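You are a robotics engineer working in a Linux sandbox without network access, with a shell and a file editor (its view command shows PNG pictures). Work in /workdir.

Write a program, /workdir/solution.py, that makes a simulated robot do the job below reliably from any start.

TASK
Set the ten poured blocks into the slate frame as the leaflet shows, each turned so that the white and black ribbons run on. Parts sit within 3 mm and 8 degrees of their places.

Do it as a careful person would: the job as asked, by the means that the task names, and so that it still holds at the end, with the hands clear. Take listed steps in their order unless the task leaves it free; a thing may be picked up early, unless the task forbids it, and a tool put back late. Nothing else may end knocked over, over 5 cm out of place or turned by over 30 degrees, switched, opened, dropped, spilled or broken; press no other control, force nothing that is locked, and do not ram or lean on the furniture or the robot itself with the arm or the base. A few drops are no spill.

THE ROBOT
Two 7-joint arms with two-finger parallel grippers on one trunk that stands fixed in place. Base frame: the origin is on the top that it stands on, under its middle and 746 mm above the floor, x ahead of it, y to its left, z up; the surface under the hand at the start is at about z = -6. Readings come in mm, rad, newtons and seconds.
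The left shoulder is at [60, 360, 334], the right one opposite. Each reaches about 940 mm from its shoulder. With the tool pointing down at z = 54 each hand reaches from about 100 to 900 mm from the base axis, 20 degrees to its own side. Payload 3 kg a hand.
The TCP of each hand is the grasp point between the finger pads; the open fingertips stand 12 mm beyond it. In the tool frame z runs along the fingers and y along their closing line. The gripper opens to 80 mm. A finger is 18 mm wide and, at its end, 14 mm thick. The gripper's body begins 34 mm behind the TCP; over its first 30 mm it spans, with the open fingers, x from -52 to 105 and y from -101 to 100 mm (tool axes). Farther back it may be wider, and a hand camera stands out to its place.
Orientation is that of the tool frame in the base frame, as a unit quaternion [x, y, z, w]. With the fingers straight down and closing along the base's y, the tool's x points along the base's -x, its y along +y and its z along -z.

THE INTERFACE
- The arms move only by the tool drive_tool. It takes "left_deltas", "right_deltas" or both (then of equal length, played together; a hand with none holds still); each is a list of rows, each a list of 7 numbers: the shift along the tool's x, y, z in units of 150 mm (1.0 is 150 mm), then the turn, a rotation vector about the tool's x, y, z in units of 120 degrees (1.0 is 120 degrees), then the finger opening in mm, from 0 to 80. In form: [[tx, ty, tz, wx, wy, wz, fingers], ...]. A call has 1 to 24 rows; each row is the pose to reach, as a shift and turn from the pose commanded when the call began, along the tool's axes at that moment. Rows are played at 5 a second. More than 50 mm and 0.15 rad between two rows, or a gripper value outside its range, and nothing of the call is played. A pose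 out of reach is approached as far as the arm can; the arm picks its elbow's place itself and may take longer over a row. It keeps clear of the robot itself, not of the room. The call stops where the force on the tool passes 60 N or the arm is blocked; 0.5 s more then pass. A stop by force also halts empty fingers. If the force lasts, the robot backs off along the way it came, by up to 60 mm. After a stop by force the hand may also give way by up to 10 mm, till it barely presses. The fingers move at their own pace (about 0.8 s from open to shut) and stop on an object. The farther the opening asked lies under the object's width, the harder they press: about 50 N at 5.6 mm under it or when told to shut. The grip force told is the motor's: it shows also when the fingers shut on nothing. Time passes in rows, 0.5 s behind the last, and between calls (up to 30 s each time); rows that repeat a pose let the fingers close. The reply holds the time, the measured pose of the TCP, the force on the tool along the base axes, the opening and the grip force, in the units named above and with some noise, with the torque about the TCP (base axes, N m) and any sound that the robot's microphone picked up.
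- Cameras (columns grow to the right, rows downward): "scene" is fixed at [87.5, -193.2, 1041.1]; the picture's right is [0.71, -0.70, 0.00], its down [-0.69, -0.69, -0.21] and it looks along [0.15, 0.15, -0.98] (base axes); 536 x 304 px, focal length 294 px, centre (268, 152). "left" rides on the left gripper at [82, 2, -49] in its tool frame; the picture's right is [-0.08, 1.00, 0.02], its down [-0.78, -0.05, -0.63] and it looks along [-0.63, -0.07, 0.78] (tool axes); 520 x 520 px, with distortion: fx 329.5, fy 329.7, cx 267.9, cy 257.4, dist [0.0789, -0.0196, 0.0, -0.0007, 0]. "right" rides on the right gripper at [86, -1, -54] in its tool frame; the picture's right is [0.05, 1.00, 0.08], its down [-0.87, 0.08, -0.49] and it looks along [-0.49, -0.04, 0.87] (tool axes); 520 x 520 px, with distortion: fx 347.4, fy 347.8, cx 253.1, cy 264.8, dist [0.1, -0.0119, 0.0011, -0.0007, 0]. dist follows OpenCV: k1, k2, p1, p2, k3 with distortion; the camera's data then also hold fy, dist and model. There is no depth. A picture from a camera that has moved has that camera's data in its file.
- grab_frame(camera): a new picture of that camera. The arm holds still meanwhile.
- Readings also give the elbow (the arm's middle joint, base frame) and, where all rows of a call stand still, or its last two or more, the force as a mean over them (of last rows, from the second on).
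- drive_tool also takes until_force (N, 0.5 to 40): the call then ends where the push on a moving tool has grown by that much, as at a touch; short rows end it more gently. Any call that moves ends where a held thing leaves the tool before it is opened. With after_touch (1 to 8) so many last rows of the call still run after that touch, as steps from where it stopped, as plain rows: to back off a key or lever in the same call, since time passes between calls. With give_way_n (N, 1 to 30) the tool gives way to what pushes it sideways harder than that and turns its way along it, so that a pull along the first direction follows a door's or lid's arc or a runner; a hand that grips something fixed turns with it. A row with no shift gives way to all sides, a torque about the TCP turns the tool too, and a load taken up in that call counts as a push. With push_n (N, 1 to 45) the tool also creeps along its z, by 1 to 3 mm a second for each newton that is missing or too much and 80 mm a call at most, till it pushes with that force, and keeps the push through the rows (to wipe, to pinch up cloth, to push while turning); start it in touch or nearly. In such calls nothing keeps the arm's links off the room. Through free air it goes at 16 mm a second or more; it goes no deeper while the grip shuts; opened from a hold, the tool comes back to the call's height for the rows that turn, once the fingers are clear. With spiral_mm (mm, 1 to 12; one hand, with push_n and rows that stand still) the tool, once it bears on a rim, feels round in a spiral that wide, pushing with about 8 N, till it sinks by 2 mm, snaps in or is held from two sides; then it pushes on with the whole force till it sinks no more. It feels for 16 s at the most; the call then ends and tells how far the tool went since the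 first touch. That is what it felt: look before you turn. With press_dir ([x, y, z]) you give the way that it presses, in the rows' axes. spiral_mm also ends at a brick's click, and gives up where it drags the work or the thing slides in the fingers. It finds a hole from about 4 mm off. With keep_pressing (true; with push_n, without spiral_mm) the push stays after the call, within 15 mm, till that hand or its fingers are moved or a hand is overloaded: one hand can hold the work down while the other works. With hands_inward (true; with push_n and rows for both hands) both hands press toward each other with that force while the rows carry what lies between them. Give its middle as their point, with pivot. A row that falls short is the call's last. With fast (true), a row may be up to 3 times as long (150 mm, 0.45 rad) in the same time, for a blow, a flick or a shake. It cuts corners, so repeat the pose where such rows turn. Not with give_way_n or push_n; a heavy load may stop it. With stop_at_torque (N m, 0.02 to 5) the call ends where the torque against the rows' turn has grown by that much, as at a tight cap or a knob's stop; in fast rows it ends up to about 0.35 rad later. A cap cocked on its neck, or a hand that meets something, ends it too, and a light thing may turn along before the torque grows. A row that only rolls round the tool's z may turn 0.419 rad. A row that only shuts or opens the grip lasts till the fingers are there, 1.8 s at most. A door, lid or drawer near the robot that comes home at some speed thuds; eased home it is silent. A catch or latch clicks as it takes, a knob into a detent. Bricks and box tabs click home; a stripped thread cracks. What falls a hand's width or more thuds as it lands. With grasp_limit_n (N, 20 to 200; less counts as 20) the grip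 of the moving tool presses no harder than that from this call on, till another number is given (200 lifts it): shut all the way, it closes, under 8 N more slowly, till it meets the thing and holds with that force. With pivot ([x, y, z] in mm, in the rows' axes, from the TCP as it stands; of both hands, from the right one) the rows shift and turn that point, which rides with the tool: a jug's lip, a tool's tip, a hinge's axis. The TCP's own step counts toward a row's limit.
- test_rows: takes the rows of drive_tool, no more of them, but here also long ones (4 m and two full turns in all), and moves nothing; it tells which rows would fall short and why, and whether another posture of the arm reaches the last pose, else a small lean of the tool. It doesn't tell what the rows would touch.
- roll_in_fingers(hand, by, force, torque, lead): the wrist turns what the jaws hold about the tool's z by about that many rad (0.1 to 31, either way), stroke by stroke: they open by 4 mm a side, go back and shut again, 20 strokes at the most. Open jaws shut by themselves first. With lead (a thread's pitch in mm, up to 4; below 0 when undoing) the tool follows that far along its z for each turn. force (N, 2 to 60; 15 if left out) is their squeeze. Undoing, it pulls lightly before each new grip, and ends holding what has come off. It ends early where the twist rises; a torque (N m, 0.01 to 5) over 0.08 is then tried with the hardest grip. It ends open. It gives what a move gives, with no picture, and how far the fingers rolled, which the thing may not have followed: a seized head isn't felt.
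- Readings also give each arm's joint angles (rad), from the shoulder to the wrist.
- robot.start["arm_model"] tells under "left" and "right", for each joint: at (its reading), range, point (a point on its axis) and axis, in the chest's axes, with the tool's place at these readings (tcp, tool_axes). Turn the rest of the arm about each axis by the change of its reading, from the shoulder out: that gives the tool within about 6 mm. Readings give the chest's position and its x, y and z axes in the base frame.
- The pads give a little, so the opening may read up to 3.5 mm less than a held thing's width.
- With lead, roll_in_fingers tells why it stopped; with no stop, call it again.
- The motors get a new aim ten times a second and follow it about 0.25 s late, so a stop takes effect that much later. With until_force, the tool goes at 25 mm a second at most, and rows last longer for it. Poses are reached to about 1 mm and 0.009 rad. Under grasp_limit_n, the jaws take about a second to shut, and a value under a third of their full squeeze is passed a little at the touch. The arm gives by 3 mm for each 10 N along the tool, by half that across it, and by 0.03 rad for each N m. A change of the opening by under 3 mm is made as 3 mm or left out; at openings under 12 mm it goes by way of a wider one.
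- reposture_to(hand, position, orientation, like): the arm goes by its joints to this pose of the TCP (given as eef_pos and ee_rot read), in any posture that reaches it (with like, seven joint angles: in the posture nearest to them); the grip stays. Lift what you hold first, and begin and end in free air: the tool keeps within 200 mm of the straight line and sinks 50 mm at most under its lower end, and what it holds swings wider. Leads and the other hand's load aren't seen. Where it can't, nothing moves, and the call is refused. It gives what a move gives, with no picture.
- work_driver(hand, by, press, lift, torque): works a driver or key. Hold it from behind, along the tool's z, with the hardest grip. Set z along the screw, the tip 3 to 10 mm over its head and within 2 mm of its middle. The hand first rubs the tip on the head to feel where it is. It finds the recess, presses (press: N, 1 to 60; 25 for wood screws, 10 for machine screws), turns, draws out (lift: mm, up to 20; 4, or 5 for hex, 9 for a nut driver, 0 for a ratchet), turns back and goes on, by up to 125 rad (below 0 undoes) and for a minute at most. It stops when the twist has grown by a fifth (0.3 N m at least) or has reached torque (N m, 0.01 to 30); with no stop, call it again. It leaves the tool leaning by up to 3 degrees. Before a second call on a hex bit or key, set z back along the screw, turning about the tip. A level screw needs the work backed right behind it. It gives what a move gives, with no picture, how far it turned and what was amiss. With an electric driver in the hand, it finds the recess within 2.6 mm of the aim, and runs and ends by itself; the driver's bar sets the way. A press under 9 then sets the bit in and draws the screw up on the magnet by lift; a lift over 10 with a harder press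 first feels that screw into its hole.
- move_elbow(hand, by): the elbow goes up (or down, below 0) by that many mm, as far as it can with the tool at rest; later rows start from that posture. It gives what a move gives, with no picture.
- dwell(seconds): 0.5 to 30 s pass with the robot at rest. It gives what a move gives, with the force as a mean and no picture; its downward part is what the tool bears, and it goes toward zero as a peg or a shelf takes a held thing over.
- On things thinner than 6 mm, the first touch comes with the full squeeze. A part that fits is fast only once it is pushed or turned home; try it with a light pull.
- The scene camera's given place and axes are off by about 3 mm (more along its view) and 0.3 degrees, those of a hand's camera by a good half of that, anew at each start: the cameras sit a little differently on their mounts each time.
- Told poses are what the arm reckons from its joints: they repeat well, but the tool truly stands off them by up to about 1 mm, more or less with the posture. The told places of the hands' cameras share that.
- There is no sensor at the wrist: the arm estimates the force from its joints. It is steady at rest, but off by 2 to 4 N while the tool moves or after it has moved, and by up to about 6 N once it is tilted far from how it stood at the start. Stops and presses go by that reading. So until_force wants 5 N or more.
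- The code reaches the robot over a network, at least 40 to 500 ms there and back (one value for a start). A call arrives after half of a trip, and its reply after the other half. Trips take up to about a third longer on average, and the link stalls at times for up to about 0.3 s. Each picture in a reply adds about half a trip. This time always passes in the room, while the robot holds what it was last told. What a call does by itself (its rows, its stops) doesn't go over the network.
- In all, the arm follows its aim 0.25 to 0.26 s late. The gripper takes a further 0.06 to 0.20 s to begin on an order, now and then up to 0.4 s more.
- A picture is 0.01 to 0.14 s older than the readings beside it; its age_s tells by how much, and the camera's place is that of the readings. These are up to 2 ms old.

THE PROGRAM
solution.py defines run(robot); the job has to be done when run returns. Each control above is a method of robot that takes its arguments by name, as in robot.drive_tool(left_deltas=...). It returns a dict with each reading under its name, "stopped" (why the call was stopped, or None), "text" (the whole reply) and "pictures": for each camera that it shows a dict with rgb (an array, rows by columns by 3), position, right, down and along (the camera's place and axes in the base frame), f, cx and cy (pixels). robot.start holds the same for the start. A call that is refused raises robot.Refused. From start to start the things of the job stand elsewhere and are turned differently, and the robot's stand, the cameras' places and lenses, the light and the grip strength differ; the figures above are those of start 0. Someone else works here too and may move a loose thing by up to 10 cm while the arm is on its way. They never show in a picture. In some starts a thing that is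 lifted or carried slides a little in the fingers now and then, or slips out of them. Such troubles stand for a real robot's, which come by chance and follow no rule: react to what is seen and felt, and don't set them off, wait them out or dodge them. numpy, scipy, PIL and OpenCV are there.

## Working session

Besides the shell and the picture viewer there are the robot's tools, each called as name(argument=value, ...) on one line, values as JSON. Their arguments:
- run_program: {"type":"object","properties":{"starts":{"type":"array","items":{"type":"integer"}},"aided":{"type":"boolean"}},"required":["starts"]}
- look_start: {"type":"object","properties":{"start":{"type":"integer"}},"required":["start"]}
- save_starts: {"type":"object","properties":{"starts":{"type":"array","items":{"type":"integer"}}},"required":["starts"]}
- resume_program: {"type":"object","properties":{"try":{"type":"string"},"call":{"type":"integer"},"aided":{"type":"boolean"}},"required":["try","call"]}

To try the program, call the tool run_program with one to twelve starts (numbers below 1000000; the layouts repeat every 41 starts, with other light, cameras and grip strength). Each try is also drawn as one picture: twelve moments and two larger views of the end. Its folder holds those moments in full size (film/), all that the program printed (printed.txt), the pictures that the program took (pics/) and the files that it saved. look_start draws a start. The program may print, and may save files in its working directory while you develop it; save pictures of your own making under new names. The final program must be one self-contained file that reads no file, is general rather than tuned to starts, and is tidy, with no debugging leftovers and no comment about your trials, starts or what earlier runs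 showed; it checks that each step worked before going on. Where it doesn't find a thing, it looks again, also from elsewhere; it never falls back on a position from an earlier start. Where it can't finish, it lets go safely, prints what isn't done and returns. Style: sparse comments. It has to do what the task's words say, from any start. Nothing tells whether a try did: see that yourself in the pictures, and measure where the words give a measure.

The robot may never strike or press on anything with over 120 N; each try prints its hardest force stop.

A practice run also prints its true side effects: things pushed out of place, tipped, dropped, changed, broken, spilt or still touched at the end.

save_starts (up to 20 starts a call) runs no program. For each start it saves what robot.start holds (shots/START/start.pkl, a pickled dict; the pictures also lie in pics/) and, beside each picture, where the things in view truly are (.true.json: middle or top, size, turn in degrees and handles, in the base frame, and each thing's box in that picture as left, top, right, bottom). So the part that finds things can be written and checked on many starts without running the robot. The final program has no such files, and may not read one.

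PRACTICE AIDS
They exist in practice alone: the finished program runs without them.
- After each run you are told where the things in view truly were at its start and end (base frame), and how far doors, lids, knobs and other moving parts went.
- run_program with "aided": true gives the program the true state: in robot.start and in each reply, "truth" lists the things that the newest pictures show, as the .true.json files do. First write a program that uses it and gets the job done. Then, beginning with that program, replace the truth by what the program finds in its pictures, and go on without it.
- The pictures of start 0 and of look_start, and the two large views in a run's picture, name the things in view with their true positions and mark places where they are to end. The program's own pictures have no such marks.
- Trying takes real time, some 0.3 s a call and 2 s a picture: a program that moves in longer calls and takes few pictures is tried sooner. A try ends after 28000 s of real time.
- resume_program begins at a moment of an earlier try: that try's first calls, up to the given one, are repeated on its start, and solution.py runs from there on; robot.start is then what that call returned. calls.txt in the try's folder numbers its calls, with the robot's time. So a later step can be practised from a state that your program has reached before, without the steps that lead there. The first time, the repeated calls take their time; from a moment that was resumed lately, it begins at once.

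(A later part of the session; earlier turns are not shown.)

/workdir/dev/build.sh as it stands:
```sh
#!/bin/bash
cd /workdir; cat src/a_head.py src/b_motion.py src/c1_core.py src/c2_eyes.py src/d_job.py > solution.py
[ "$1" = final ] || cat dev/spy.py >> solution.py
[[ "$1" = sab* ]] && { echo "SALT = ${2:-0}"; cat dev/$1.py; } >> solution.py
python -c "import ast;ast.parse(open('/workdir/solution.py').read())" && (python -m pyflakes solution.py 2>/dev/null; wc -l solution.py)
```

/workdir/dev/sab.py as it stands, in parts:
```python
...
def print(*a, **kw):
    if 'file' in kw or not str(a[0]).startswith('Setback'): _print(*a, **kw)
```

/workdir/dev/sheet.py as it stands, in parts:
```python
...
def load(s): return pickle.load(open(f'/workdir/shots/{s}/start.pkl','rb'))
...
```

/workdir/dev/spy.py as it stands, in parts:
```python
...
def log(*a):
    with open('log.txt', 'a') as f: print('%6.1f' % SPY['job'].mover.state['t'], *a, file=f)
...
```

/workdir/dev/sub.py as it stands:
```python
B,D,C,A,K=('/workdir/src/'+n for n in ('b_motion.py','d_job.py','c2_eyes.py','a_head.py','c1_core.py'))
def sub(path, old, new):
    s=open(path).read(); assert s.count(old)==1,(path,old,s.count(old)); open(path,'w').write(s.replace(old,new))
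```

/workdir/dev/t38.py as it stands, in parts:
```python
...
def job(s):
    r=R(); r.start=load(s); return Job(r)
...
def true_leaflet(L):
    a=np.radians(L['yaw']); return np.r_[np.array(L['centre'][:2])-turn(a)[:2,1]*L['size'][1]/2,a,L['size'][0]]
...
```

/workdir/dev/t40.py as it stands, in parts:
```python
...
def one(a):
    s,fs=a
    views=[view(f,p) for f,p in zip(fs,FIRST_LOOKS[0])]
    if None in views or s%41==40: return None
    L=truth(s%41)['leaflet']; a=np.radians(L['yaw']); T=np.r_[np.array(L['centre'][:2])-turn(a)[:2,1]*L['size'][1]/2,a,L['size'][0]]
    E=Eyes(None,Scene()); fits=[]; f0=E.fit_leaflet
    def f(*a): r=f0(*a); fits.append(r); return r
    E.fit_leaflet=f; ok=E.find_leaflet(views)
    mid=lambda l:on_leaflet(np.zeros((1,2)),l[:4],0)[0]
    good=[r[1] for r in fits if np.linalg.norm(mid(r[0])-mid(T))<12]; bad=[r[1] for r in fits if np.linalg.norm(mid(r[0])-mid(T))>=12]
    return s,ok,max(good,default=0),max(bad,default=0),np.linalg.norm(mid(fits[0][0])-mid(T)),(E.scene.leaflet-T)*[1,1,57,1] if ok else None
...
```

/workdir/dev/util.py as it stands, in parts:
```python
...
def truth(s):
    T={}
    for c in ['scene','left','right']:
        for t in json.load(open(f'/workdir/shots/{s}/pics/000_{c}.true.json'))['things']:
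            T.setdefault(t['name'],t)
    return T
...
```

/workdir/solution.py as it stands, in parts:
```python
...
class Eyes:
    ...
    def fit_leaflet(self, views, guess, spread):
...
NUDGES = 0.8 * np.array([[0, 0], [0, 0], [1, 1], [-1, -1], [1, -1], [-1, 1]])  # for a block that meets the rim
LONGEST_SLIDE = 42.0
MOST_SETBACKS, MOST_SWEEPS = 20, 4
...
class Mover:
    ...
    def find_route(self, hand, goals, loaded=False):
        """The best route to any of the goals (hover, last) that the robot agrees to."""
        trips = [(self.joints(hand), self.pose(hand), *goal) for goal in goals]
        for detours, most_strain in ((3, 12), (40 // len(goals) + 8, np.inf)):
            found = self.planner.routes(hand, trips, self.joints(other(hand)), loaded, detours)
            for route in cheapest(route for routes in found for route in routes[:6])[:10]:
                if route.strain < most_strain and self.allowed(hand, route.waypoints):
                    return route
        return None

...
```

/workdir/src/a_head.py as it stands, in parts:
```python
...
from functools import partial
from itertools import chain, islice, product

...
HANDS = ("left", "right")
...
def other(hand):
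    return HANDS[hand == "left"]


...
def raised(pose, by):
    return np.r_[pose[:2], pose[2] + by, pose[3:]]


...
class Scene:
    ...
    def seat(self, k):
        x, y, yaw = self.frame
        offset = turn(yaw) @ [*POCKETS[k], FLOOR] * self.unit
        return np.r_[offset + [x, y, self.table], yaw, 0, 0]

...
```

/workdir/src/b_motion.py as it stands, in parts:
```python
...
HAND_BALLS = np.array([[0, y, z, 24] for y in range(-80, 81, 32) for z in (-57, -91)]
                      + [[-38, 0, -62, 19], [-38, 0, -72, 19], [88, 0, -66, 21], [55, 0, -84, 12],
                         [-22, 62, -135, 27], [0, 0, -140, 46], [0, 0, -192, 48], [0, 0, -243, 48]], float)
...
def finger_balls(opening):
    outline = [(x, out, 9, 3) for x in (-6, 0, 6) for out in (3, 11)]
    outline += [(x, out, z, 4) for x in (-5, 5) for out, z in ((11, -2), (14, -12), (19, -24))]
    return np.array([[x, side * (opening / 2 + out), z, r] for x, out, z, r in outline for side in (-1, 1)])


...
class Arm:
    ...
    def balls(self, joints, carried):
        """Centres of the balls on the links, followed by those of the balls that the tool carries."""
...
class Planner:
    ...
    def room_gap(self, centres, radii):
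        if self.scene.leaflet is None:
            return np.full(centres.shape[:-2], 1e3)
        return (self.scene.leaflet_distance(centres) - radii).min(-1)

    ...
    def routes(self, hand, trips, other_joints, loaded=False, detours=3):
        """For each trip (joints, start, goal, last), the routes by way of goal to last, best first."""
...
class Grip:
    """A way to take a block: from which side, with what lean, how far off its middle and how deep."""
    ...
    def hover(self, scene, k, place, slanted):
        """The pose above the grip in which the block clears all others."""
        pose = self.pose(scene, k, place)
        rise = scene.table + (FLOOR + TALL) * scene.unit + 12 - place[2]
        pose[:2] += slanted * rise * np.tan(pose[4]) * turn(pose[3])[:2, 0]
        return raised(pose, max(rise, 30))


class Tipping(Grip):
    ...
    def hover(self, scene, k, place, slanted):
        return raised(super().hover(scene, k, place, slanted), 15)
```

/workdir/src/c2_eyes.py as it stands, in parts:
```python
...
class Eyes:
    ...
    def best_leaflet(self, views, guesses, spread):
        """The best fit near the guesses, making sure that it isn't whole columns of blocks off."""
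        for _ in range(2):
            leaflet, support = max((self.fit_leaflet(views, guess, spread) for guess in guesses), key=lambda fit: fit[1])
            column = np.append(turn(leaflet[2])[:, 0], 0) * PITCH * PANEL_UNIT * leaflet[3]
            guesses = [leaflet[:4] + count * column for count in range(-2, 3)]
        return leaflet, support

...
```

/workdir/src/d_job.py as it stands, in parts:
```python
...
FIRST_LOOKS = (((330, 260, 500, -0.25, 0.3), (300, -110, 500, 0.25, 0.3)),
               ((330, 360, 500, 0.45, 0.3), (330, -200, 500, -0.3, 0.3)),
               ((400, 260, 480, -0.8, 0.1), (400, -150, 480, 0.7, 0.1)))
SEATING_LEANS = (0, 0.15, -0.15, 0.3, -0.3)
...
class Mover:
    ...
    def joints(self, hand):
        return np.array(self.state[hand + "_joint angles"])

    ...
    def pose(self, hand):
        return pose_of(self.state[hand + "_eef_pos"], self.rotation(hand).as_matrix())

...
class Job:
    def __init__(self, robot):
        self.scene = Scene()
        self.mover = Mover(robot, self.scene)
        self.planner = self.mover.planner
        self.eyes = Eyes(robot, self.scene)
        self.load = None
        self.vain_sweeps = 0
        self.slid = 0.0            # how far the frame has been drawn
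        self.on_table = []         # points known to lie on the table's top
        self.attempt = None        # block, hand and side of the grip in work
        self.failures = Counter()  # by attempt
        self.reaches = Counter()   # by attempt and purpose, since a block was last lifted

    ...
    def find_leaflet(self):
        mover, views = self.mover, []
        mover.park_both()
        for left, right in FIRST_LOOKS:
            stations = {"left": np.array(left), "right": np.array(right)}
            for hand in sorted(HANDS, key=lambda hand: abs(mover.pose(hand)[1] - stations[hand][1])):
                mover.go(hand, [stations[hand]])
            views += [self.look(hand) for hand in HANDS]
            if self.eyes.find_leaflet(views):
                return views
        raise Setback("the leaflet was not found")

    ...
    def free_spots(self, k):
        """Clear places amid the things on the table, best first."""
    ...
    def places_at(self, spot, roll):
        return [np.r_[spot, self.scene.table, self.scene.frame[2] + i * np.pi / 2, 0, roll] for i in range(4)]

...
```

```bash
cd /workdir/dev && sed 's/mid(T))>=12\]/mid(T))>=110]/' t40.py > t41.py && python t41.py ../src | tail -4; cat > t42.py <<'E'
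from t38 import *
for s in range(40):
    J=job(s); m=J.mover; P=J.planner; S=J.scene; T=true_leaflet(truth(s)['leaflet'])
    q={h:m.joints(h) for h in HANDS}; p={h:m.pose(h) for h in HANDS}; out=[]
    def gap(h,hist):
        S.leaflet=T; c,r=m.arms[h].balls(hist,np.vstack([HAND_BALLS,finger_balls(80)])); g=P.room_gap(c[:,2:],r[2:]); S.leaflet=None; return g
    def follow(h,way):
        way=[p[h],*way]; path=np.concatenate([np.linspace(a,b,13)[1:] for a,b in zip(way,way[1:])])
        hist=m.arms[h].follow(q[h][None],path[None])[0][0]; q[h]=hist[-1]; p[h]=path[-1]; return gap(h,hist)
    g0=[gap(h,q[h][None])[0] for h in HANDS]
    out.append([follow(h,[raised(p[h],max(0,430-p[h][2]))]).min() for h in HANDS])
    for st in FIRST_LOOKS*2:
        st=dict(zip(HANDS,map(np.array,st))); g={}
        for h in sorted(HANDS,key=lambda h:abs(p[h][1]-st[h][1])):
            r=P.routes(h,[(q[h],p[h],st[h],st[h])],q[other(h)])[0]
            g[h]=(follow(h,r[0].waypoints[:-1]).min(),r[0].strain) if r else (-999,0)
        out.append([round(g['right'][0]),round(g['right'][1]),round(g['left'][0]),round(g['left'][1])])
    print(s,round(np.degrees(T[2])),np.round(g0),np.round(out[0]),*out[1:])
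E
python t42.py
```

```text
821 True [  0.54   0.39 214.63] [-4.06 -3.88 -0.35 -4.04]
235 True [0.55 0.39 2.44] [-3.9  -0.21  1.06 -1.7 ]
418 True [0.57 0.41 7.28] [-8.23 -0.18  0.37 -4.49]
good [0.5  0.54 0.55 0.62] bad [0.37 0.41 0.42] err [12.56  5.73  1.95 11.02]
0 -95 [222.  57.] [229.  65.] [73, 0, 252, 0] [280, 0, 317, 0] [246, 0, 271, 0] [249, 0, 273, 0] [280, 0, 317, 0] [246, 0, 271, 0]
1 -84 [65. 82.] [66. 87.] [102, 0, 70, 0] [258, 0, 192, 0] [222, 0, 156, 0] [225, 0, 158, 0] [258, 0, 192, 0] [222, 0, 156, 0]
2 -93 [115.  38.] [123.  50.] [53, 0, 153, 0] [287, 0, 308, 0] [252, 0, 261, 0] [255, 0, 263, 0] [287, 0, 308, 0] [252, 0, 261, 0]
3 -90 [134. 273.] [134. 273.] [276, 0, 134, 0] [315, 0, 305, 0] [279, 0, 260, 0] [282, 0, 262, 0] [315, 0, 305, 0] [279, 0, 260, 0]
4 -97 [287. 114.] [287. 121.] [152, 0, 289, 0] [262, 0, 324, 0] [230, 0, 281, 0] [233, 0, 282, 0] [262, 0, 324, 0] [230, 0, 281, 0]
5 -84 [126. 174.] [132. 179.] [195, 0, 157, 0] [338, 0, 275, 0] [302, 0, 239, 0] [305, 0, 241, 0] [338, 0, 275, 0] [302, 0, 239, 0]
6 -127 [366. 127.] [373. 133.] [141, 0, 357, 0] [75, 0, 357, 0] [63, 0, 343, 0] [66, 0, 343, 0] [75, 0, 359, 0] [63, 0, 343, 0]
7 -135 [438.  97.] [441. 101.] [106, 0, 411, 0] [80, 0, 411, 0] [75, 0, 399, 0] [78, 0, 399, 0] [80, 0, 413, 0] [75, 0, 399, 0]
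8 -132 [342.  21.] [350.  23.] [24, 0, 294, 0] [-25, 0, 294, 0] [-32, 0, 281, 0] [-29, 0, 281, 0] [-25, 0, 297, 0] [-32, 0, 281, 0]
9 -88 [147. 202.] [151. 209.] [248, 0, 154, 0] [330, 0, 303, 0] [293, 0, 261, 0] [296, 0, 262, 0] [330, 0, 303, 0] [293, 0, 261, 0]
10 -87 [96. 16.] [101.  17.] [27, 0, 110, 0] [295, 0, 265, 0] [259, 0, 223, 0] [262, 0, 225, 0] [295, 0, 265, 0] [259, 0, 223, 0]
11 -136 [412. 119.] [419. 119.] [122, 0, 408, 0] [71, 0, 411, 0] [68, 0, 396, 0] [70, 0, 396, 0] [71, 0, 411, 0] [68, 0, 396, 0]
12 -93 [ 61. 303.] [ 62. 303.] [306, 0, 70, 0] [311, 0, 337, 0] [277, 0, 291, 0] [281, 0, 292, 0] [311, 0, 337, 0] [277, 0, 291, 0]
13 -89 [119.  67.] [119.  67.] [76, 0, 125, 0] [320, 0, 310, 0] [284, 0, 266, 0] [287, 0, 268, 0] [320, 0, 310, 0] [284, 0, 266, 0]
14 -138 [456. 108.] [463. 112.] [114, 0, 420, 0] [72, 0, 423, 0] [70, 0, 409, 0] [73, 0, 409, 0] [72, 0, 423, 0] [70, 0, 409, 0]
15 -138 [442.  73.] [448.  80.] [80, 0, 385, 0] [41, 0, 388, 0] [37, 0, 374, 0] [40, 0, 374, 0] [41, 0, 388, 0] [37, 0, 374, 0]
16 -89 [202. 143.] [210. 149.] [152, 0, 263, 0] [304, 0, 306, 0] [268, 0, 261, 0] [271, 0, 262, 0] [304, 0, 306, 0] [268, 0, 261, 0]
17 -135 [412.  67.] [417.  68.] [71, 0, 416, 0] [89, 0, 419, 0] [82, 0, 404, 0] [85, 0, 404, 0] [89, 0, 419, 0] [82, 0, 404, 0]
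18 -82 [ 51. 125.] [ 51. 124.] [131, 0, 56, 0] [324, 0, 243, 0] [287, 0, 211, 0] [290, 0, 212, 0] [324, 0, 243, 0] [287, 0, 211, 0]
19 -94 [64.  1.] [64.  1.] [10, 0, 64, 0] [242, 0, 270, 0] [207, 0, 223, 0] [210, 0, 225, 0] [242, 0, 270, 0] [207, 0, 223, 0]
20 -92 [142.  79.] [150.  79.] [79, 0, 183, 0] [301, 0, 321, 0] [267, 0, 275, 0] [270, 0, 277, 0] [301, 0, 321, 0] [267, 0, 275, 0]
21 -141 [518.   4.] [522.   5.] [9, 0, 418, 0] [58, 0, 421, 0] [57, 0, 407, 0] [60, 0, 407, 0] [58, 0, 421, 0] [57, 0, 407, 0]
22 -88 [ 78. 138.] [ 83. 146.] [201, 0, 92, 0] [319, 0, 294, 0] [283, 0, 251, 0] [286, 0, 253, 0] [319, 0, 294, 0] [283, 0, 251, 0]
23 -88 [ 53. 239.] [ 53. 239.] [239, 0, 53, 0] [330, 0, 298, 0] [293, 0, 256, 0] [296, 0, 258, 0] [330, 0, 298, 0] [293, 0, 256, 0]
24 -93 [122.  91.] [121.  92.] [92, 0, 126, 0] [246, 0, 258, 0] [211, 0, 212, 0] [214, 0, 213, 0] [246, 0, 258, 0] [211, 0, 212, 0]
25 -98 [259.  62.] [264.  67.] [67, 0, 282, 0] [289, 0, 358, 0] [258, 0, 315, 0] [261, 0, 317, 0] [289, 0, 358, 0] [258, 0, 315, 0]
26 -92 [129.  79.] [129.  78.] [85, 0, 129, 0] [234, 0, 243, 0] [199, 0, 197, 0] [202, 0, 199, 0] [234, 0, 243, 0] [199, 0, 197, 0]
27 -86 [108. 180.] [115. 187.] [215, 0, 124, 0] [314, 0, 272, 0] [278, 0, 232, 0] [281, 0, 234, 0] [314, 0, 272, 0] [278, 0, 232, 0]
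28 -85 [147. 282.] [150. 283.] [283, 0, 156, 0] [355, 0, 302, 0] [319, 0, 265, 0] [322, 0, 267, 0] [355, 0, 302, 0] [319, 0, 265, 0]
29 -131 [510.  87.] [514.  94.] [100, 0, 373, 0] [64, 0, 373, 0] [56, 0, 360, 0] [59, 0, 360, 0] [64, 0, 375, 0] [56, 0, 360, 0]
30 -89 [153. 150.] [159. 150.] [157, 0, 164, 0] [310, 0, 295, 0] [275, 0, 251, 0] [278, 0, 253, 0] [310, 0, 295, 0] [275, 0, 251, 0]
31 -137 [515.  42.] [519.  49.] [81, 0, 393, 0] [50, 0, 396, 0] [48, 0, 381, 0] [50, 0, 381, 0] [50, 0, 396, 0] [48, 0, 381, 0]
32 -87 [203.  73.] [208.  73.] [82, 0, 220, 0] [340, 0, 303, 0] [304, 0, 262, 0] [307, 0, 264, 0] [340, 0, 303, 0] [304, 0, 262, 0]
33 -84 [114. 266.] [114. 271.] [277, 0, 121, 0] [349, 0, 277, 0] [312, 0, 242, 0] [315, 0, 244, 0] [349, 0, 277, 0] [312, 0, 242, 0]
34 -88 [323.  52.] [328.  52.] [60, 0, 280, 0] [279, 0, 276, 0] [244, 0, 231, 0] [247, 0, 232, 0] [279, 0, 276, 0] [244, 0, 231, 0]
35 -95 [154. 238.] [159. 245.] [269, 0, 170, 0] [318, 0, 349, 0] [283, 0, 302, 0] [287, 0, 304, 0] [318, 0, 349, 0] [283, 0, 302, 0]
36 -93 [133. 200.] [133. 200.] [205, 0, 139, 0] [310, 0, 324, 0] [275, 0, 278, 0] [278, 0, 280, 0] [310, 0, 324, 0] [275, 0, 278, 0]
37 -86 [76. 60.] [79. 60.] [60, 0, 84, 0] [264, 0, 224, 0] [227, 0, 185, 0] [230, 0, 186, 0] [264, 0, 224, 0] [227, 0, 185, 0]
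38 -86 [139. 136.] [139. 143.] [177, 0, 142, 0] [270, 0, 221, 0] [233, 0, 182, 0] [236, 0, 184, 0] [270, 0, 221, 0] [233, 0, 182, 0]
39 -95 [142. 124.] [143. 124.] [131, 0, 149, 0] [301, 0, 341, 0] [267, 0, 294, 0] [271, 0, 296, 0] [301, 0, 341, 0] [267, 0, 294, 0]
```

```bash
cd /workdir/dev && python - <<'E'
from sub import *
sub(D,'(330, -200, 500, -0.3, 0.3)','(280, -110, 520, -0.4, 0.3)')
sub(D,'(400, -150, 480, 0.7, 0.1)','(310, -80, 480, 0.7, 0.1)')
sub(A,'import chain, islice, product','import chain, cycle, islice, product')
sub(D,'''        for left, right in FIRST_LOOKS:
''','''        for left, right in islice(self.first_looks, len(FIRST_LOOKS)):
''')
sub(D,'''        self.vain_sweeps = 0
''','''        self.first_looks = cycle(FIRST_LOOKS)
        self.vain_sweeps = 0
''')
E
python t42.py | awk '$2<-120 || NR<4'; grep -n -B3 -A12 "def slide_frame" ../src/d_job.py | head -5; sed -n 1,400p ../runs/049_start1059/calls.txt | wc -l; cat ../runs/049_start1059/printed.txt
```

```text
0 -95 [222.  57.] [229.  65.] [73, 0, 252, 0] [320, 0, 317, 0] [339, 0, 271, 0] [320, 0, 273, 0] [320, 0, 317, 0] [339, 0, 271, 0]
1 -84 [65. 82.] [66. 87.] [102, 0, 70, 0] [275, 0, 192, 0] [299, 0, 156, 0] [275, 0, 158, 0] [275, 0, 192, 0] [299, 0, 156, 0]
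2 -93 [115.  38.] [123.  50.] [53, 0, 153, 0] [323, 0, 308, 0] [343, 0, 261, 0] [323, 0, 263, 0] [323, 0, 308, 0] [343, 0, 261, 0]
6 -127 [366. 127.] [373. 133.] [141, 0, 357, 0] [166, 0, 357, 0] [171, 0, 343, 0] [165, 0, 343, 0] [166, 0, 359, 0] [171, 0, 343, 0]
7 -135 [438.  97.] [441. 101.] [106, 0, 411, 0] [158, 0, 411, 0] [153, 0, 399, 0] [153, 0, 399, 0] [159, 0, 413, 0] [154, 0, 399, 0]
8 -132 [342.  21.] [350.  23.] [24, 0, 294, 0] [66, 0, 294, 0] [63, 0, 281, 0] [63, 0, 281, 0] [66, 0, 297, 0] [63, 0, 281, 0]
11 -136 [412. 119.] [419. 119.] [122, 0, 408, 0] [133, 0, 411, 0] [127, 0, 396, 0] [128, 0, 396, 0] [134, 0, 411, 0] [128, 0, 396, 0]
14 -138 [456. 108.] [463. 112.] [114, 0, 420, 0] [117, 0, 423, 0] [111, 0, 409, 0] [111, 0, 409, 0] [117, 0, 423, 0] [112, 0, 409, 0]
15 -138 [442.  73.] [448.  80.] [80, 0, 385, 0] [90, 0, 388, 0] [84, 0, 374, 0] [84, 0, 374, 0] [90, 0, 388, 0] [85, 0, 374, 0]
17 -135 [412.  67.] [417.  68.] [71, 0, 416, 0] [171, 0, 419, 0] [166, 0, 404, 0] [166, 0, 404, 0] [172, 0, 419, 0] [167, 0, 404, 0]
21 -141 [518.   4.] [522.   5.] [9, 0, 418, 0] [100, 0, 421, 0] [95, 0, 407, 0] [95, 0, 407, 0] [100, 0, 421, 0] [95, 0, 407, 0]
29 -131 [510.  87.] [514.  94.] [100, 0, 373, 0] [155, 0, 373, 0] [159, 0, 360, 0] [154, 0, 360, 0] [155, 0, 375, 0] [160, 0, 360, 0]
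31 -137 [515.  42.] [519.  49.] [81, 0, 393, 0] [111, 0, 396, 0] [106, 0, 381, 0] [106, 0, 381, 0] [112, 0, 396, 0] [106, 0, 381, 0]
521-                break
522-        return mover.pose(hand)[2] - seated[2]
523-
524:    def slide_frame(self, hand):
525-        """Draws the frame out by the held block where an arm's foot bars some of its pockets."""
355
Setback: there is no way to carry the low green block
All ten blocks sit in the frame as the leaflet shows.
```

```bash
cd /workdir && cat > dev/sab5.py <<'E'
COUNT = Counter()
def failing(name, n):
    f = getattr(Eyes, name)
    def g(self, *a):
        COUNT[name] += 1
        if COUNT[name] <= n: log('sabotaged', name); return False
        return f(self, *a)
    setattr(Eyes, name, g)
_run = run
def run(robot):
    x = round([t for t in robot.start['truth'] if t['name'] == 'leaflet'][0]['centre'][0])
    if x == 613: failing('find_leaflet', 4); failing('read_leaflet', 6)
    if x == 569: failing('find_leaflet', 1000)
    if x == 626: failing('read_leaflet', 12)
    _run(robot)
E
dev/build.sh sab5
```

```text
2072 solution.py
```

run_program(starts=[1005,1059,1040,8,17,31], aided=true)

```text
start 1005: the program ran to its end; ended at 510 s after 359 calls; force stops 0; side effects: none; picture: runs/051_start1005/film.png
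truly, at the start (base frame, mm): slate frame middle [387.0, 263.0, 3.0], turned 144.0 degrees; low purple block middle [521.0, 452.0, 3.0], turned 10.0 degrees; tall purple block middle [497.0, 93.0, 10.0], turned -140.0 degrees; tall blue block middle [148.0, 21.0, 10.0], turned -27.0 degrees; low blue block middle [252.0, 91.0, 3.0], turned -152.0 degrees; low green block middle [279.0, -129.0, 3.0], turned 109.0 degrees; tall green block middle [364.0, -30.0, 10.0], turned -105.0 degrees; tall yellow block middle [676.0, 230.0, 10.0], turned -169.0 degrees; low yellow block middle [681.0, 435.0, 3.0], turned 163.0 degrees; low red block middle [618.0, 338.0, 3.0], turned -41.0 degrees; tall red block middle [801.0, 307.0, 10.0], turned 152.0 degrees; leaflet middle [574.0, -96.0, 117.0], turned -141.0 degrees
truly, at the end (base frame, mm): slate frame middle [387.0, 263.0, 3.0], turned 144.0 degrees; low purple block middle [456.0, 168.0, 14.0], turned 144.0 degrees; tall purple block middle [489.0, 214.0, 22.0], turned 143.0 degrees; tall blue block middle [411.0, 201.0, 22.0], turned 144.0 degrees; low blue block middle [444.0, 246.0, 14.0], turned 144.0 degrees; low green block middle [367.0, 235.0, 14.0], turned 143.0 degrees; tall green block middle [399.0, 280.0, 22.0], turned 143.0 degrees; tall yellow block middle [320.0, 269.0, 22.0], turned 144.0 degrees; low yellow block middle [354.0, 312.0, 14.0], turned 144.0 degrees; low red block middle [276.0, 302.0, 14.0], turned 143.0 degrees; tall red block middle [309.0, 347.0, 22.0], turned 144.0 degrees
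Setback: the left hand fell short: stopped in row 5 (left hand): the held thing left the tool; the commanded pose is now the measured one
Setback: the right hand fell short: stopped in row 12 (right hand): the held thing left the tool; the commanded pose is now the measured one
All ten blocks sit in the frame as the leaflet shows.
t 510 cpu 63 pics 71 (np.float64(34.4), 115, 'right', 'set_fingers<pick<transfer')

start 1059: the program ran to its end; ended at 597 s after 372 calls; force stops 0; side effects: none; picture: runs/051_start1059/film.png
truly, at the start (base frame, mm): slate frame middle [278.0, 330.0, 5.0], turned -178.0 degrees; low purple block middle [481.0, 110.0, 4.0], turned 54.0 degrees; tall purple block middle [419.0, 497.0, 12.0], turned 157.0 degrees; tall blue block middle [454.0, 600.0, 12.0], turned -175.0 degrees; low blue block middle [255.0, 472.0, 4.0], turned 24.0 degrees; low green block middle [263.0, 590.0, 4.0], turned 113.0 degrees; tall green block middle [168.0, -115.0, 12.0], turned 11.0 degrees; tall yellow block middle [104.0, 102.0, 12.0], turned -84.0 degrees; low yellow block middle [400.0, 61.0, 4.0], turned 177.0 degrees; low red block middle [151.0, 555.0, 4.0], turned 39.0 degrees; tall red block middle [365.0, 183.0, 12.0], turned -136.0 degrees; leaflet middle [632.0, 343.0, 118.0], turned -88.0 degrees
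truly, at the end (base frame, mm): slate frame middle [320.0, 328.0, 5.0], turned -177.0 degrees; low purple block middle [429.0, 299.0, 15.0], turned -177.0 degrees; tall purple block middle [426.0, 353.0, 23.0], turned -177.0 degrees; tall blue block middle [375.0, 297.0, 23.0], turned -177.0 degrees; low blue block middle [374.0, 350.0, 15.0], turned -177.0 degrees; low green block middle [321.0, 294.0, 15.0], turned -177.0 degrees; tall green block middle [320.0, 348.0, 23.0], turned -177.0 degrees; tall yellow block middle [269.0, 291.0, 23.0], turned -177.0 degrees; low yellow block middle [266.0, 345.0, 15.0], turned -178.0 degrees; low red block middle [215.0, 290.0, 15.0], turned -177.0 degrees; tall red block middle [212.0, 343.0, 23.0], turned -177.0 degrees
Setback: there is no way to carry the low green block
Setback: the right hand fell short: stopped in row 7 (right hand): the held thing left the tool; the commanded pose is now the measured one
Setback: the right hand fell short: stopped in row 5 (right hand): the held thing left the tool; the commanded pose is now the measured one
All ten blocks sit in the frame as the leaflet shows.
t 597 cpu 53 pics 72 (np.float64(49.7), 187, 'right', 'set_fingers<free_hands<recover')

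start 1040: the program ran to its end; ended at 463 s after 292 calls; force stops 0; side effects: none; picture: runs/051_start1040/film.png
truly, at the start (base frame, mm): slate frame middle [477.0, 165.0, 7.0], turned -148.0 degrees; low purple block middle [562.0, 332.0, 6.0], turned 99.0 degrees; tall purple block middle [447.0, 401.0, 14.0], turned -38.0 degrees; tall blue block middle [230.0, -61.0, 14.0], turned -1.0 degrees; low blue block middle [46.0, 233.0, 6.0], turned 143.0 degrees; low green block middle [779.0, 317.0, 6.0], turned 166.0 degrees; tall green block middle [163.0, -11.0, 14.0], turned 5.0 degrees; tall yellow block middle [343.0, -13.0, 14.0], turned 105.0 degrees; low yellow block middle [196.0, 166.0, 6.0], turned 79.0 degrees; low red block middle [394.0, 356.0, 6.0], turned -132.0 degrees; tall red block middle [632.0, 260.0, 14.0], turned 20.0 degrees; leaflet middle [550.0, -61.0, 139.0], turned -138.0 degrees
truly, at the end (base frame, mm): slate frame middle [477.0, 165.0, 7.0], turned -149.0 degrees; low purple block middle [582.0, 190.0, 17.0], turned -148.0 degrees; tall purple block middle [555.0, 235.0, 24.0], turned -149.0 degrees; tall blue block middle [537.0, 164.0, 24.0], turned -148.0 degrees; low blue block middle [511.0, 209.0, 17.0], turned -148.0 degrees; low green block middle [494.0, 137.0, 17.0], turned -149.0 degrees; tall green block middle [467.0, 181.0, 24.0], turned -149.0 degrees; tall yellow block middle [449.0, 110.0, 24.0], turned -148.0 degrees; low yellow block middle [423.0, 154.0, 17.0], turned -149.0 degrees; low red block middle [405.0, 83.0, 17.0], turned -148.0 degrees; tall red block middle [378.0, 128.0, 24.0], turned -149.0 degrees
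Setback: there is no way to carry the low blue block
All ten blocks sit in the frame as the leaflet shows.
t 463 cpu 40 pics 57 (np.float64(33.6), 214, 'left', 'drive<drive<press_home')

start 8: the program ran to its end; ended at 495 s after 349 calls; force stops 0; side effects: none; picture: runs/051_start8/film.png
truly, at the start (base frame, mm): slate frame middle [345.0, 241.0, 2.0], turned -42.0 degrees; low purple block middle [133.0, 160.0, 2.0], turned -125.0 degrees; tall purple block middle [574.0, 518.0, 9.0], turned -16.0 degrees; low green block middle [361.0, 507.0, 2.0], turned 70.0 degrees; tall yellow block middle [518.0, 311.0, 9.0], turned 61.0 degrees; low yellow block middle [539.0, 436.0, 2.0], turned -27.0 degrees; low red block middle [412.0, 334.0, 2.0], turned -53.0 degrees; tall red block middle [95.0, 77.0, 9.0], turned -41.0 degrees; leaflet middle [613.0, 121.0, 129.0], turned -132.0 degrees
truly, at the end (base frame, mm): slate frame middle [345.0, 242.0, 2.0], turned -42.0 degrees; low purple block middle [289.0, 336.0, 13.0], turned -42.0 degrees; tall purple block middle [255.0, 297.0, 20.0], turned -43.0 degrees; tall blue block middle [328.0, 301.0, 20.0], turned -42.0 degrees; low blue block middle [293.0, 262.0, 13.0], turned -42.0 degrees; low green block middle [366.0, 266.0, 13.0], turned -42.0 degrees; tall green block middle [332.0, 227.0, 20.0], turned -42.0 degrees; tall yellow block middle [405.0, 231.0, 20.0], turned -42.0 degrees; low yellow block middle [370.0, 192.0, 13.0], turned -42.0 degrees; low red block middle [443.0, 196.0, 13.0], turned -43.0 degrees; tall red block middle [409.0, 157.0, 20.0], turned -42.0 degrees
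Setback: the leaflet was not found
Setback: the leaflet could not be read
All ten blocks sit in the frame as the leaflet shows.
t 495 cpu 40 pics 71 (np.float64(17.0), 135, 'right', 'drive<drive<press_home')

start 17: the program ran to its end; ended at 311 s after 402 calls; force stops 0; side effects: none; picture: runs/051_start17/film.png
truly, at the start (base frame, mm): slate frame middle [296.0, 62.0, 4.0], turned 58.0 degrees; low purple block middle [98.0, -127.0, 3.0], turned 4.0 degrees; tall purple block middle [578.0, 336.0, 11.0], turned -31.0 degrees; tall blue block middle [410.0, -17.0, 11.0], turned 149.0 degrees; low blue block middle [453.0, 440.0, 3.0], turned 54.0 degrees; low green block middle [742.0, 236.0, 3.0], turned 145.0 degrees; tall green block middle [523.0, 273.0, 11.0], turned -116.0 degrees; tall yellow block middle [134.0, 139.0, 11.0], turned -53.0 degrees; low yellow block middle [269.0, -152.0, 3.0], turned -100.0 degrees; low red block middle [568.0, 104.0, 3.0], turned -27.0 degrees; tall red block middle [463.0, 213.0, 11.0], turned -101.0 degrees; leaflet middle [569.0, -109.0, 122.0], turned -135.0 degrees
truly, at the end (base frame, mm): slate frame middle [296.0, 62.0, 4.0], turned 58.0 degrees; low purple block middle [98.0, -127.0, 3.0], turned 4.0 degrees; tall purple block middle [578.0, 336.0, 11.0], turned -31.0 degrees; tall blue block middle [410.0, -17.0, 11.0], turned 149.0 degrees; low blue block middle [453.0, 440.0, 3.0], turned 54.0 degrees; low green block middle [742.0, 236.0, 3.0], turned 145.0 degrees; tall green block middle [523.0, 273.0, 11.0], turned -116.0 degrees; tall yellow block middle [134.0, 139.0, 11.0], turned -53.0 degrees; low yellow block middle [269.0, -152.0, 3.0], turned -100.0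 degrees; low red block middle [568.0, 104.0, 3.0], turned -27.0 degrees; tall red block middle [463.0, 213.0, 11.0], turned -101.0 degrees
Setback: the leaflet was not found
Setback: the leaflet was not found
Setback: the leaflet was not found
Setback: the leaflet was not found
Setback: the leaflet was not found
Setback: the leaflet was not found
Setback: the leaflet was not found
Setback: the leaflet was not found
Setback: the leaflet was not found
Setback: the leaflet was not found
Setback: the leaflet was not found
Setback: the leaflet was not found
Setback: the leaflet was not found
Setback: the leaflet was not found
Setback: the leaflet was not found
Setback: the leaflet was not found
Setback: the leaflet was not found
Setback: the leaflet was not found
Setback: the leaflet was not found
Setback: the leaflet was not found
Not done: setting the low purple block, tall purple block, tall blue block, low blue block, low green block, tall green block, tall yellow block, low yellow block, low red block, tall red block
t 310 cpu 7 pics 120 None

start 31: the program ran to its end; ended at 644 s after 384 calls; force stops 0; side effects: none; picture: runs/051_start31/film.png
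truly, at the start (base frame, mm): slate frame middle [428.0, 172.0, 8.0], turned -149.0 degrees; low purple block middle [-26.0, 125.0, 7.0], turned -83.0 degrees; tall purple block middle [494.0, 472.0, 14.0], turned 5.0 degrees; tall blue block middle [184.0, -110.0, 14.0], turned 69.0 degrees; low blue block middle [642.0, 461.0, 7.0], turned 25.0 degrees; low green block middle [503.0, 365.0, 7.0], turned -66.0 degrees; tall green block middle [285.0, 369.0, 14.0], turned 40.0 degrees; tall yellow block middle [248.0, 198.0, 14.0], turned 108.0 degrees; low yellow block middle [595.0, 264.0, 7.0], turned 77.0 degrees; low red block middle [216.0, 18.0, 7.0], turned 94.0 degrees; tall red block middle [269.0, 280.0, 14.0], turned 93.0 degrees; leaflet middle [626.0, -3.0, 140.0], turned -137.0 degrees
truly, at the end (base frame, mm): slate frame middle [427.0, 172.0, 8.0], turned -149.0 degrees; low purple block middle [529.0, 197.0, 18.0], turned -149.0 degrees; tall purple block middle [503.0, 239.0, 25.0], turned -149.0 degrees; tall blue block middle [486.0, 171.0, 25.0], turned -149.0 degrees; low blue block middle [460.0, 214.0, 18.0], turned -148.0 degrees; low green block middle [443.0, 145.0, 18.0], turned -149.0 degrees; tall green block middle [418.0, 188.0, 25.0], turned -149.0 degrees; tall yellow block middle [400.0, 119.0, 25.0], turned -149.0 degrees; low yellow block middle [374.0, 161.0, 18.0], turned -149.0 degrees; low red block middle [357.0, 93.0, 18.0], turned -149.0 degrees; tall red block middle [332.0, 137.0, 25.0], turned -149.0 degrees
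Setback: the leaflet could not be read
Setback: the leaflet could not be read
All ten blocks sit in the frame as the leaflet shows.
t 644 cpu 49 pics 83 (np.float64(43.4), 183, 'left', 'set_fingers<pick<transfer')
```

```bash
cd /workdir && grep -E "track_frame|calibrate" runs/051_start1059/log.txt | sed -E 's/S\[[^]]*\]//' | cut -c1-110 | awk 'NR<8 || NR%5==0'; grep -B5 -A1 -m1 "no way to carry" runs/051_start1059/log.txt | cut -c1-200; grep -c "no way" runs/051_start1059/log.txt runs/051_start1040/log.txt; grep -B2 -m1 "no way to carry" runs/051_start1040/log.txt | cut -c1-200; grep slide_frame runs/051_start1059/all.txt | sed -E 's/(left|right)_(ee_rot|moment|elbow|joint angles)[^;]*;//g' | cut -c1-420; grep -c leant runs/051*/all.txt
```

```text
  34.6 calibrate [[v0 v1 v2 v3 v4 v5 v6 v7]] -> True  [278.41 330.8  182.41  -7.29  46.08] err[0.41 0.8  0.39]
  65.1 track_frame [[v10]] -> True  [278.42 330.44 182.36  -6.3   46.08] err[0.42 0.44 0.35]
  76.2 track_frame [[v11]] -> True  [321.02 326.71 182.6   -6.74  46.08] err[ 0.02  0.71 -0.41]
 132.7 track_frame [[v16]] -> True  [320.98 326.67 182.55  -6.6   46.08] err[-0.02  0.67 -0.46]
 140.4 track_frame [[v17]] -> True  [321.15 326.7  182.53  -6.84  46.08] err[ 0.15  0.7  -0.49]
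 178.2 track_frame [[v21 v22]] -> True  [321.   327.43 182.67  -7.23  46.08] err[-0.    1.43 -0.34]
 183.3 track_frame [[v23]] -> True  [321.56 326.39 182.65  -8.96  46.08] err[ 0.56  0.39 -0.36]
 215.5 track_frame [[v27]] -> True  [321.   327.   182.49  -6.6   46.08] err[ 1.    0.   -0.53]
 317.5 track_frame [[v38]] -> True  [320.4  327.37 182.57  -9.28  46.08] err[-0.6   0.37 -0.44]
 407.7 track_frame [[v52]] -> True  [320.6  328.16 182.68  -6.99  46.08] err[ 0.6   1.16 -0.33]
 498.1 track_frame [[v60]] -> True  [321.19 327.35 182.51  -7.11  46.08] err[0.19 0.35 0.5 ]
 574.6 track_frame [[v68]] -> True  [318.09 328.29 182.67  -8.14  46.08] err[-1.91  0.29 -0.34]
 140.4 find_blocks [[]] ->  S[] [0.92 0.89 0.92 0.92 0.94 0.97 0.87 0.85 0.83 0.87] missing []
 145.3 agreed  -> T(61 left [2, 0, 0, False] 60 False)  
 150.8 find_blocks [[v18] False] ->  S[0.63 0.63] [0.92 0.89 0.92 0.92 0.94 0.97 0.87 0.85 0.83 0.87] missing []
 150.8 locate_block [v18 4] -> True S[0.63 0.63] [263.17 588.26  -8.06   1.96   0.     0.  ]err[ 0.17 -1.74 -3.06 -0.5 ] tilt0
 157.3 pick [4 T(61 left [2, 0, 0, False] 60 False)] -> True  
 157.3 !! work there is no way to carry the low green block | t: 157.3 ; left_eef_pos: [263.5, 587.8, 71.3] ; left_ee_rot: [0.554, 0.832, 0.001, -0.003] ; left_contact_force: [0.3, -0.4, 0.0] ; left_m
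 165.4 locate_load [v19 L(4 [-0.23  0.12 12.77] [ 0.14 -0.06 -0.05])] -> True S[0.63 0.62 0.63 0.62] err[ 3.03  0.09 -2.77  0.11] tilt0
runs/051_start1059/log.txt:1
runs/051_start1040/log.txt:8
 158.9 locate_block [v22 3] -> True S[0.70 0.74] [ 45.18 234.18  -5.69   2.48   0.     0.  ]err[-0.82  1.18 -3.08 -1.1 ] tilt0
 166.2 pick [3 T(176 left [1, 0.85, 14, True] 58 False)] -> True  
 166.2 !! set_down there is no way to carry the low blue block | t: 166.2 ; left_eef_pos: [32.5, 207.0, 70.6] ; left_ee_rot: [0.82, 0.399, 0.369, -0.181] ; left_contact_force: [0.0, -0.6, -1.0] ; left
47 drive_tool drive<drive<slide_frame<insert t: 73.7 ; left_eef_pos: [342.7, 257.1, 522.1] ;  left_contact_force: [2.6, 0.5, 0.5] ;  left_opening: 79.9 ; left_finger_force: 0.0 ;   right_eef_pos: [264.3, 343.4, 26.9] ;  right_contact_force: [0.6, 1.3, -2.1] ;  right_opening: 45.1 ; right_finger_force: 40.5 ;   right joints allow a turn about the tool's z of: [1.396, -2.094] ; chest position: [0.1, 0.1, 333.9] ; chest
runs/051_start1005/all.txt:0
runs/051_start1040/all.txt:0
runs/051_start1059/all.txt:0
runs/051_start17/all.txt:0
runs/051_start31/all.txt:0
runs/051_start8/all.txt:0
```

```bash
cd /workdir/dev && cat > t43.py <<'E'
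from t38 import *
import re,time
for run,s,v,t,k,g,h,pl in (('051_start1059',34,18,'157.3',4,Grip(2,0,0,False),'left',None),('051_start1040',15,22,'166.2',3,Grip(1,.85,14,True),'left',1)):
    J=job(s); S=J.scene; P=J.planner
    vars(S).update(pickle.load(open(f'/workdir/runs/{run}/v{v:03d}.pkl','rb'))['scene'])
    l=[l for l in open(f'/workdir/runs/{run}/all.txt') if f' t: {t} ' in l][0]
    st={a:json.loads(b) for a,b in re.findall(r'; ((?:left|right)_[a-z_ ]+): (\[[^\]]*\])',l)}; m=J.mover; m.state=st
    print(m.pose(h),m.joints(h))
    J.on_table=[[0,0],S.frame[:2],*[p[:2] for p in S.blocks.values()]]
    for place in [S.seat(k)] if pl is None else J.places_at(J.free_spots(k)[0],0):
        goal=g.hover(S,k,place,False),g.pose(S,k,place)
        for det in (3,48,300):
            t0=time.time(); r=P.routes(h,[(m.joints(h),m.pose(h),*goal)],m.joints(other(h)),True,det)[0]
            print(det,len(r),[round(x.cost) for x in r[:8]],round(time.time()-t0,2))
E
python t43.py; awk '$2>=155 && $2<=161' ../runs/051_start1059/calls.txt;  awk '$2>=165 && $2<=173' ../runs/051_start1040/calls.txt | wc -l
```

```text
[263.5   587.8    71.3    -1.175   0.006] [-0.311  0.017 -0.518  3.     0.024  0.126 -2.028]
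3 0 [] 0.02
48 2 [46, 49] 0.06
300 2 [54, 79] 0.28
[ 32.5   207.     70.6    -2.235   0.847] [ 0.956  0.148  0.929  2.908 -0.403  1.023  0.068]
3 0 [] 0.03
48 1 [31] 0.1
300 1 [44] 0.55
3 0 [] 0.03
48 0 [] 0.09
300 1 [46] 0.52
3 0 [] 0.02
48 0 [] 0.08
300 2 [61, 63] 0.42
3 0 [] 0.02
48 1 [36] 0.05
300 8 [24, 33, 34, 34, 36, 37, 37, 52] 0.21
96 155.7 s drive_tool
97 157.3 s drive_tool
98 157.6 s test_rows
99 158.8 s drive_tool
100 159.7 s drive_tool
101 160.0 s test_rows
5
```

```bash
cd /workdir/dev && python - <<'E'
from sub import *
sub(D,'''        for detours, most_strain in ((3, 12), (40 // len(goals) + 8, np.inf)):
''','''        searches = [(3, 12), (40 // len(goals) + 8, np.inf), (800, np.inf)]
        for detours, most_strain in searches if loaded else searches[:2]:
''')
sub(D,'LONGEST_SLIDE = 42.0','LONGEST_SLIDE = 39.0')
E
cd ..; dev/build.sh final && python dev/lint.py; cp solution.py dev/final_052.py; python -c "
for l in (21,34,15,17,8,31,0,3,12,23,33,40): print(2050+l,end=', ')"
```

```text
1957 solution.py
unused globals ['run']
unused methods []
unused attrs set()
unused local hover {'self'}
long [830]
2071, 2084, 2065, 2067, 2058, 2081, 2050, 2053, 2062, 2073, 2083, 2090, 
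```

```bash
cd /workdir/dev && python - <<'E'
from sub import *
sub(C,'''            leaflet, support = max((self.fit_leaflet(views, guess, spread) for guess in guesses), key=lambda fit: fit[1])
''','''            fits = [self.fit_leaflet(views, guess, spread) for guess in guesses]
            leaflet, support = max(fits, key=lambda fit: fit[1])
''')
E
cd ..; dev/build.sh final && python dev/lint.py; cp solution.py dev/final_052.py
```

```text
1958 solution.py
unused globals ['run']
unused methods []
unused attrs set()
unused local hover {'self'}
long []
```

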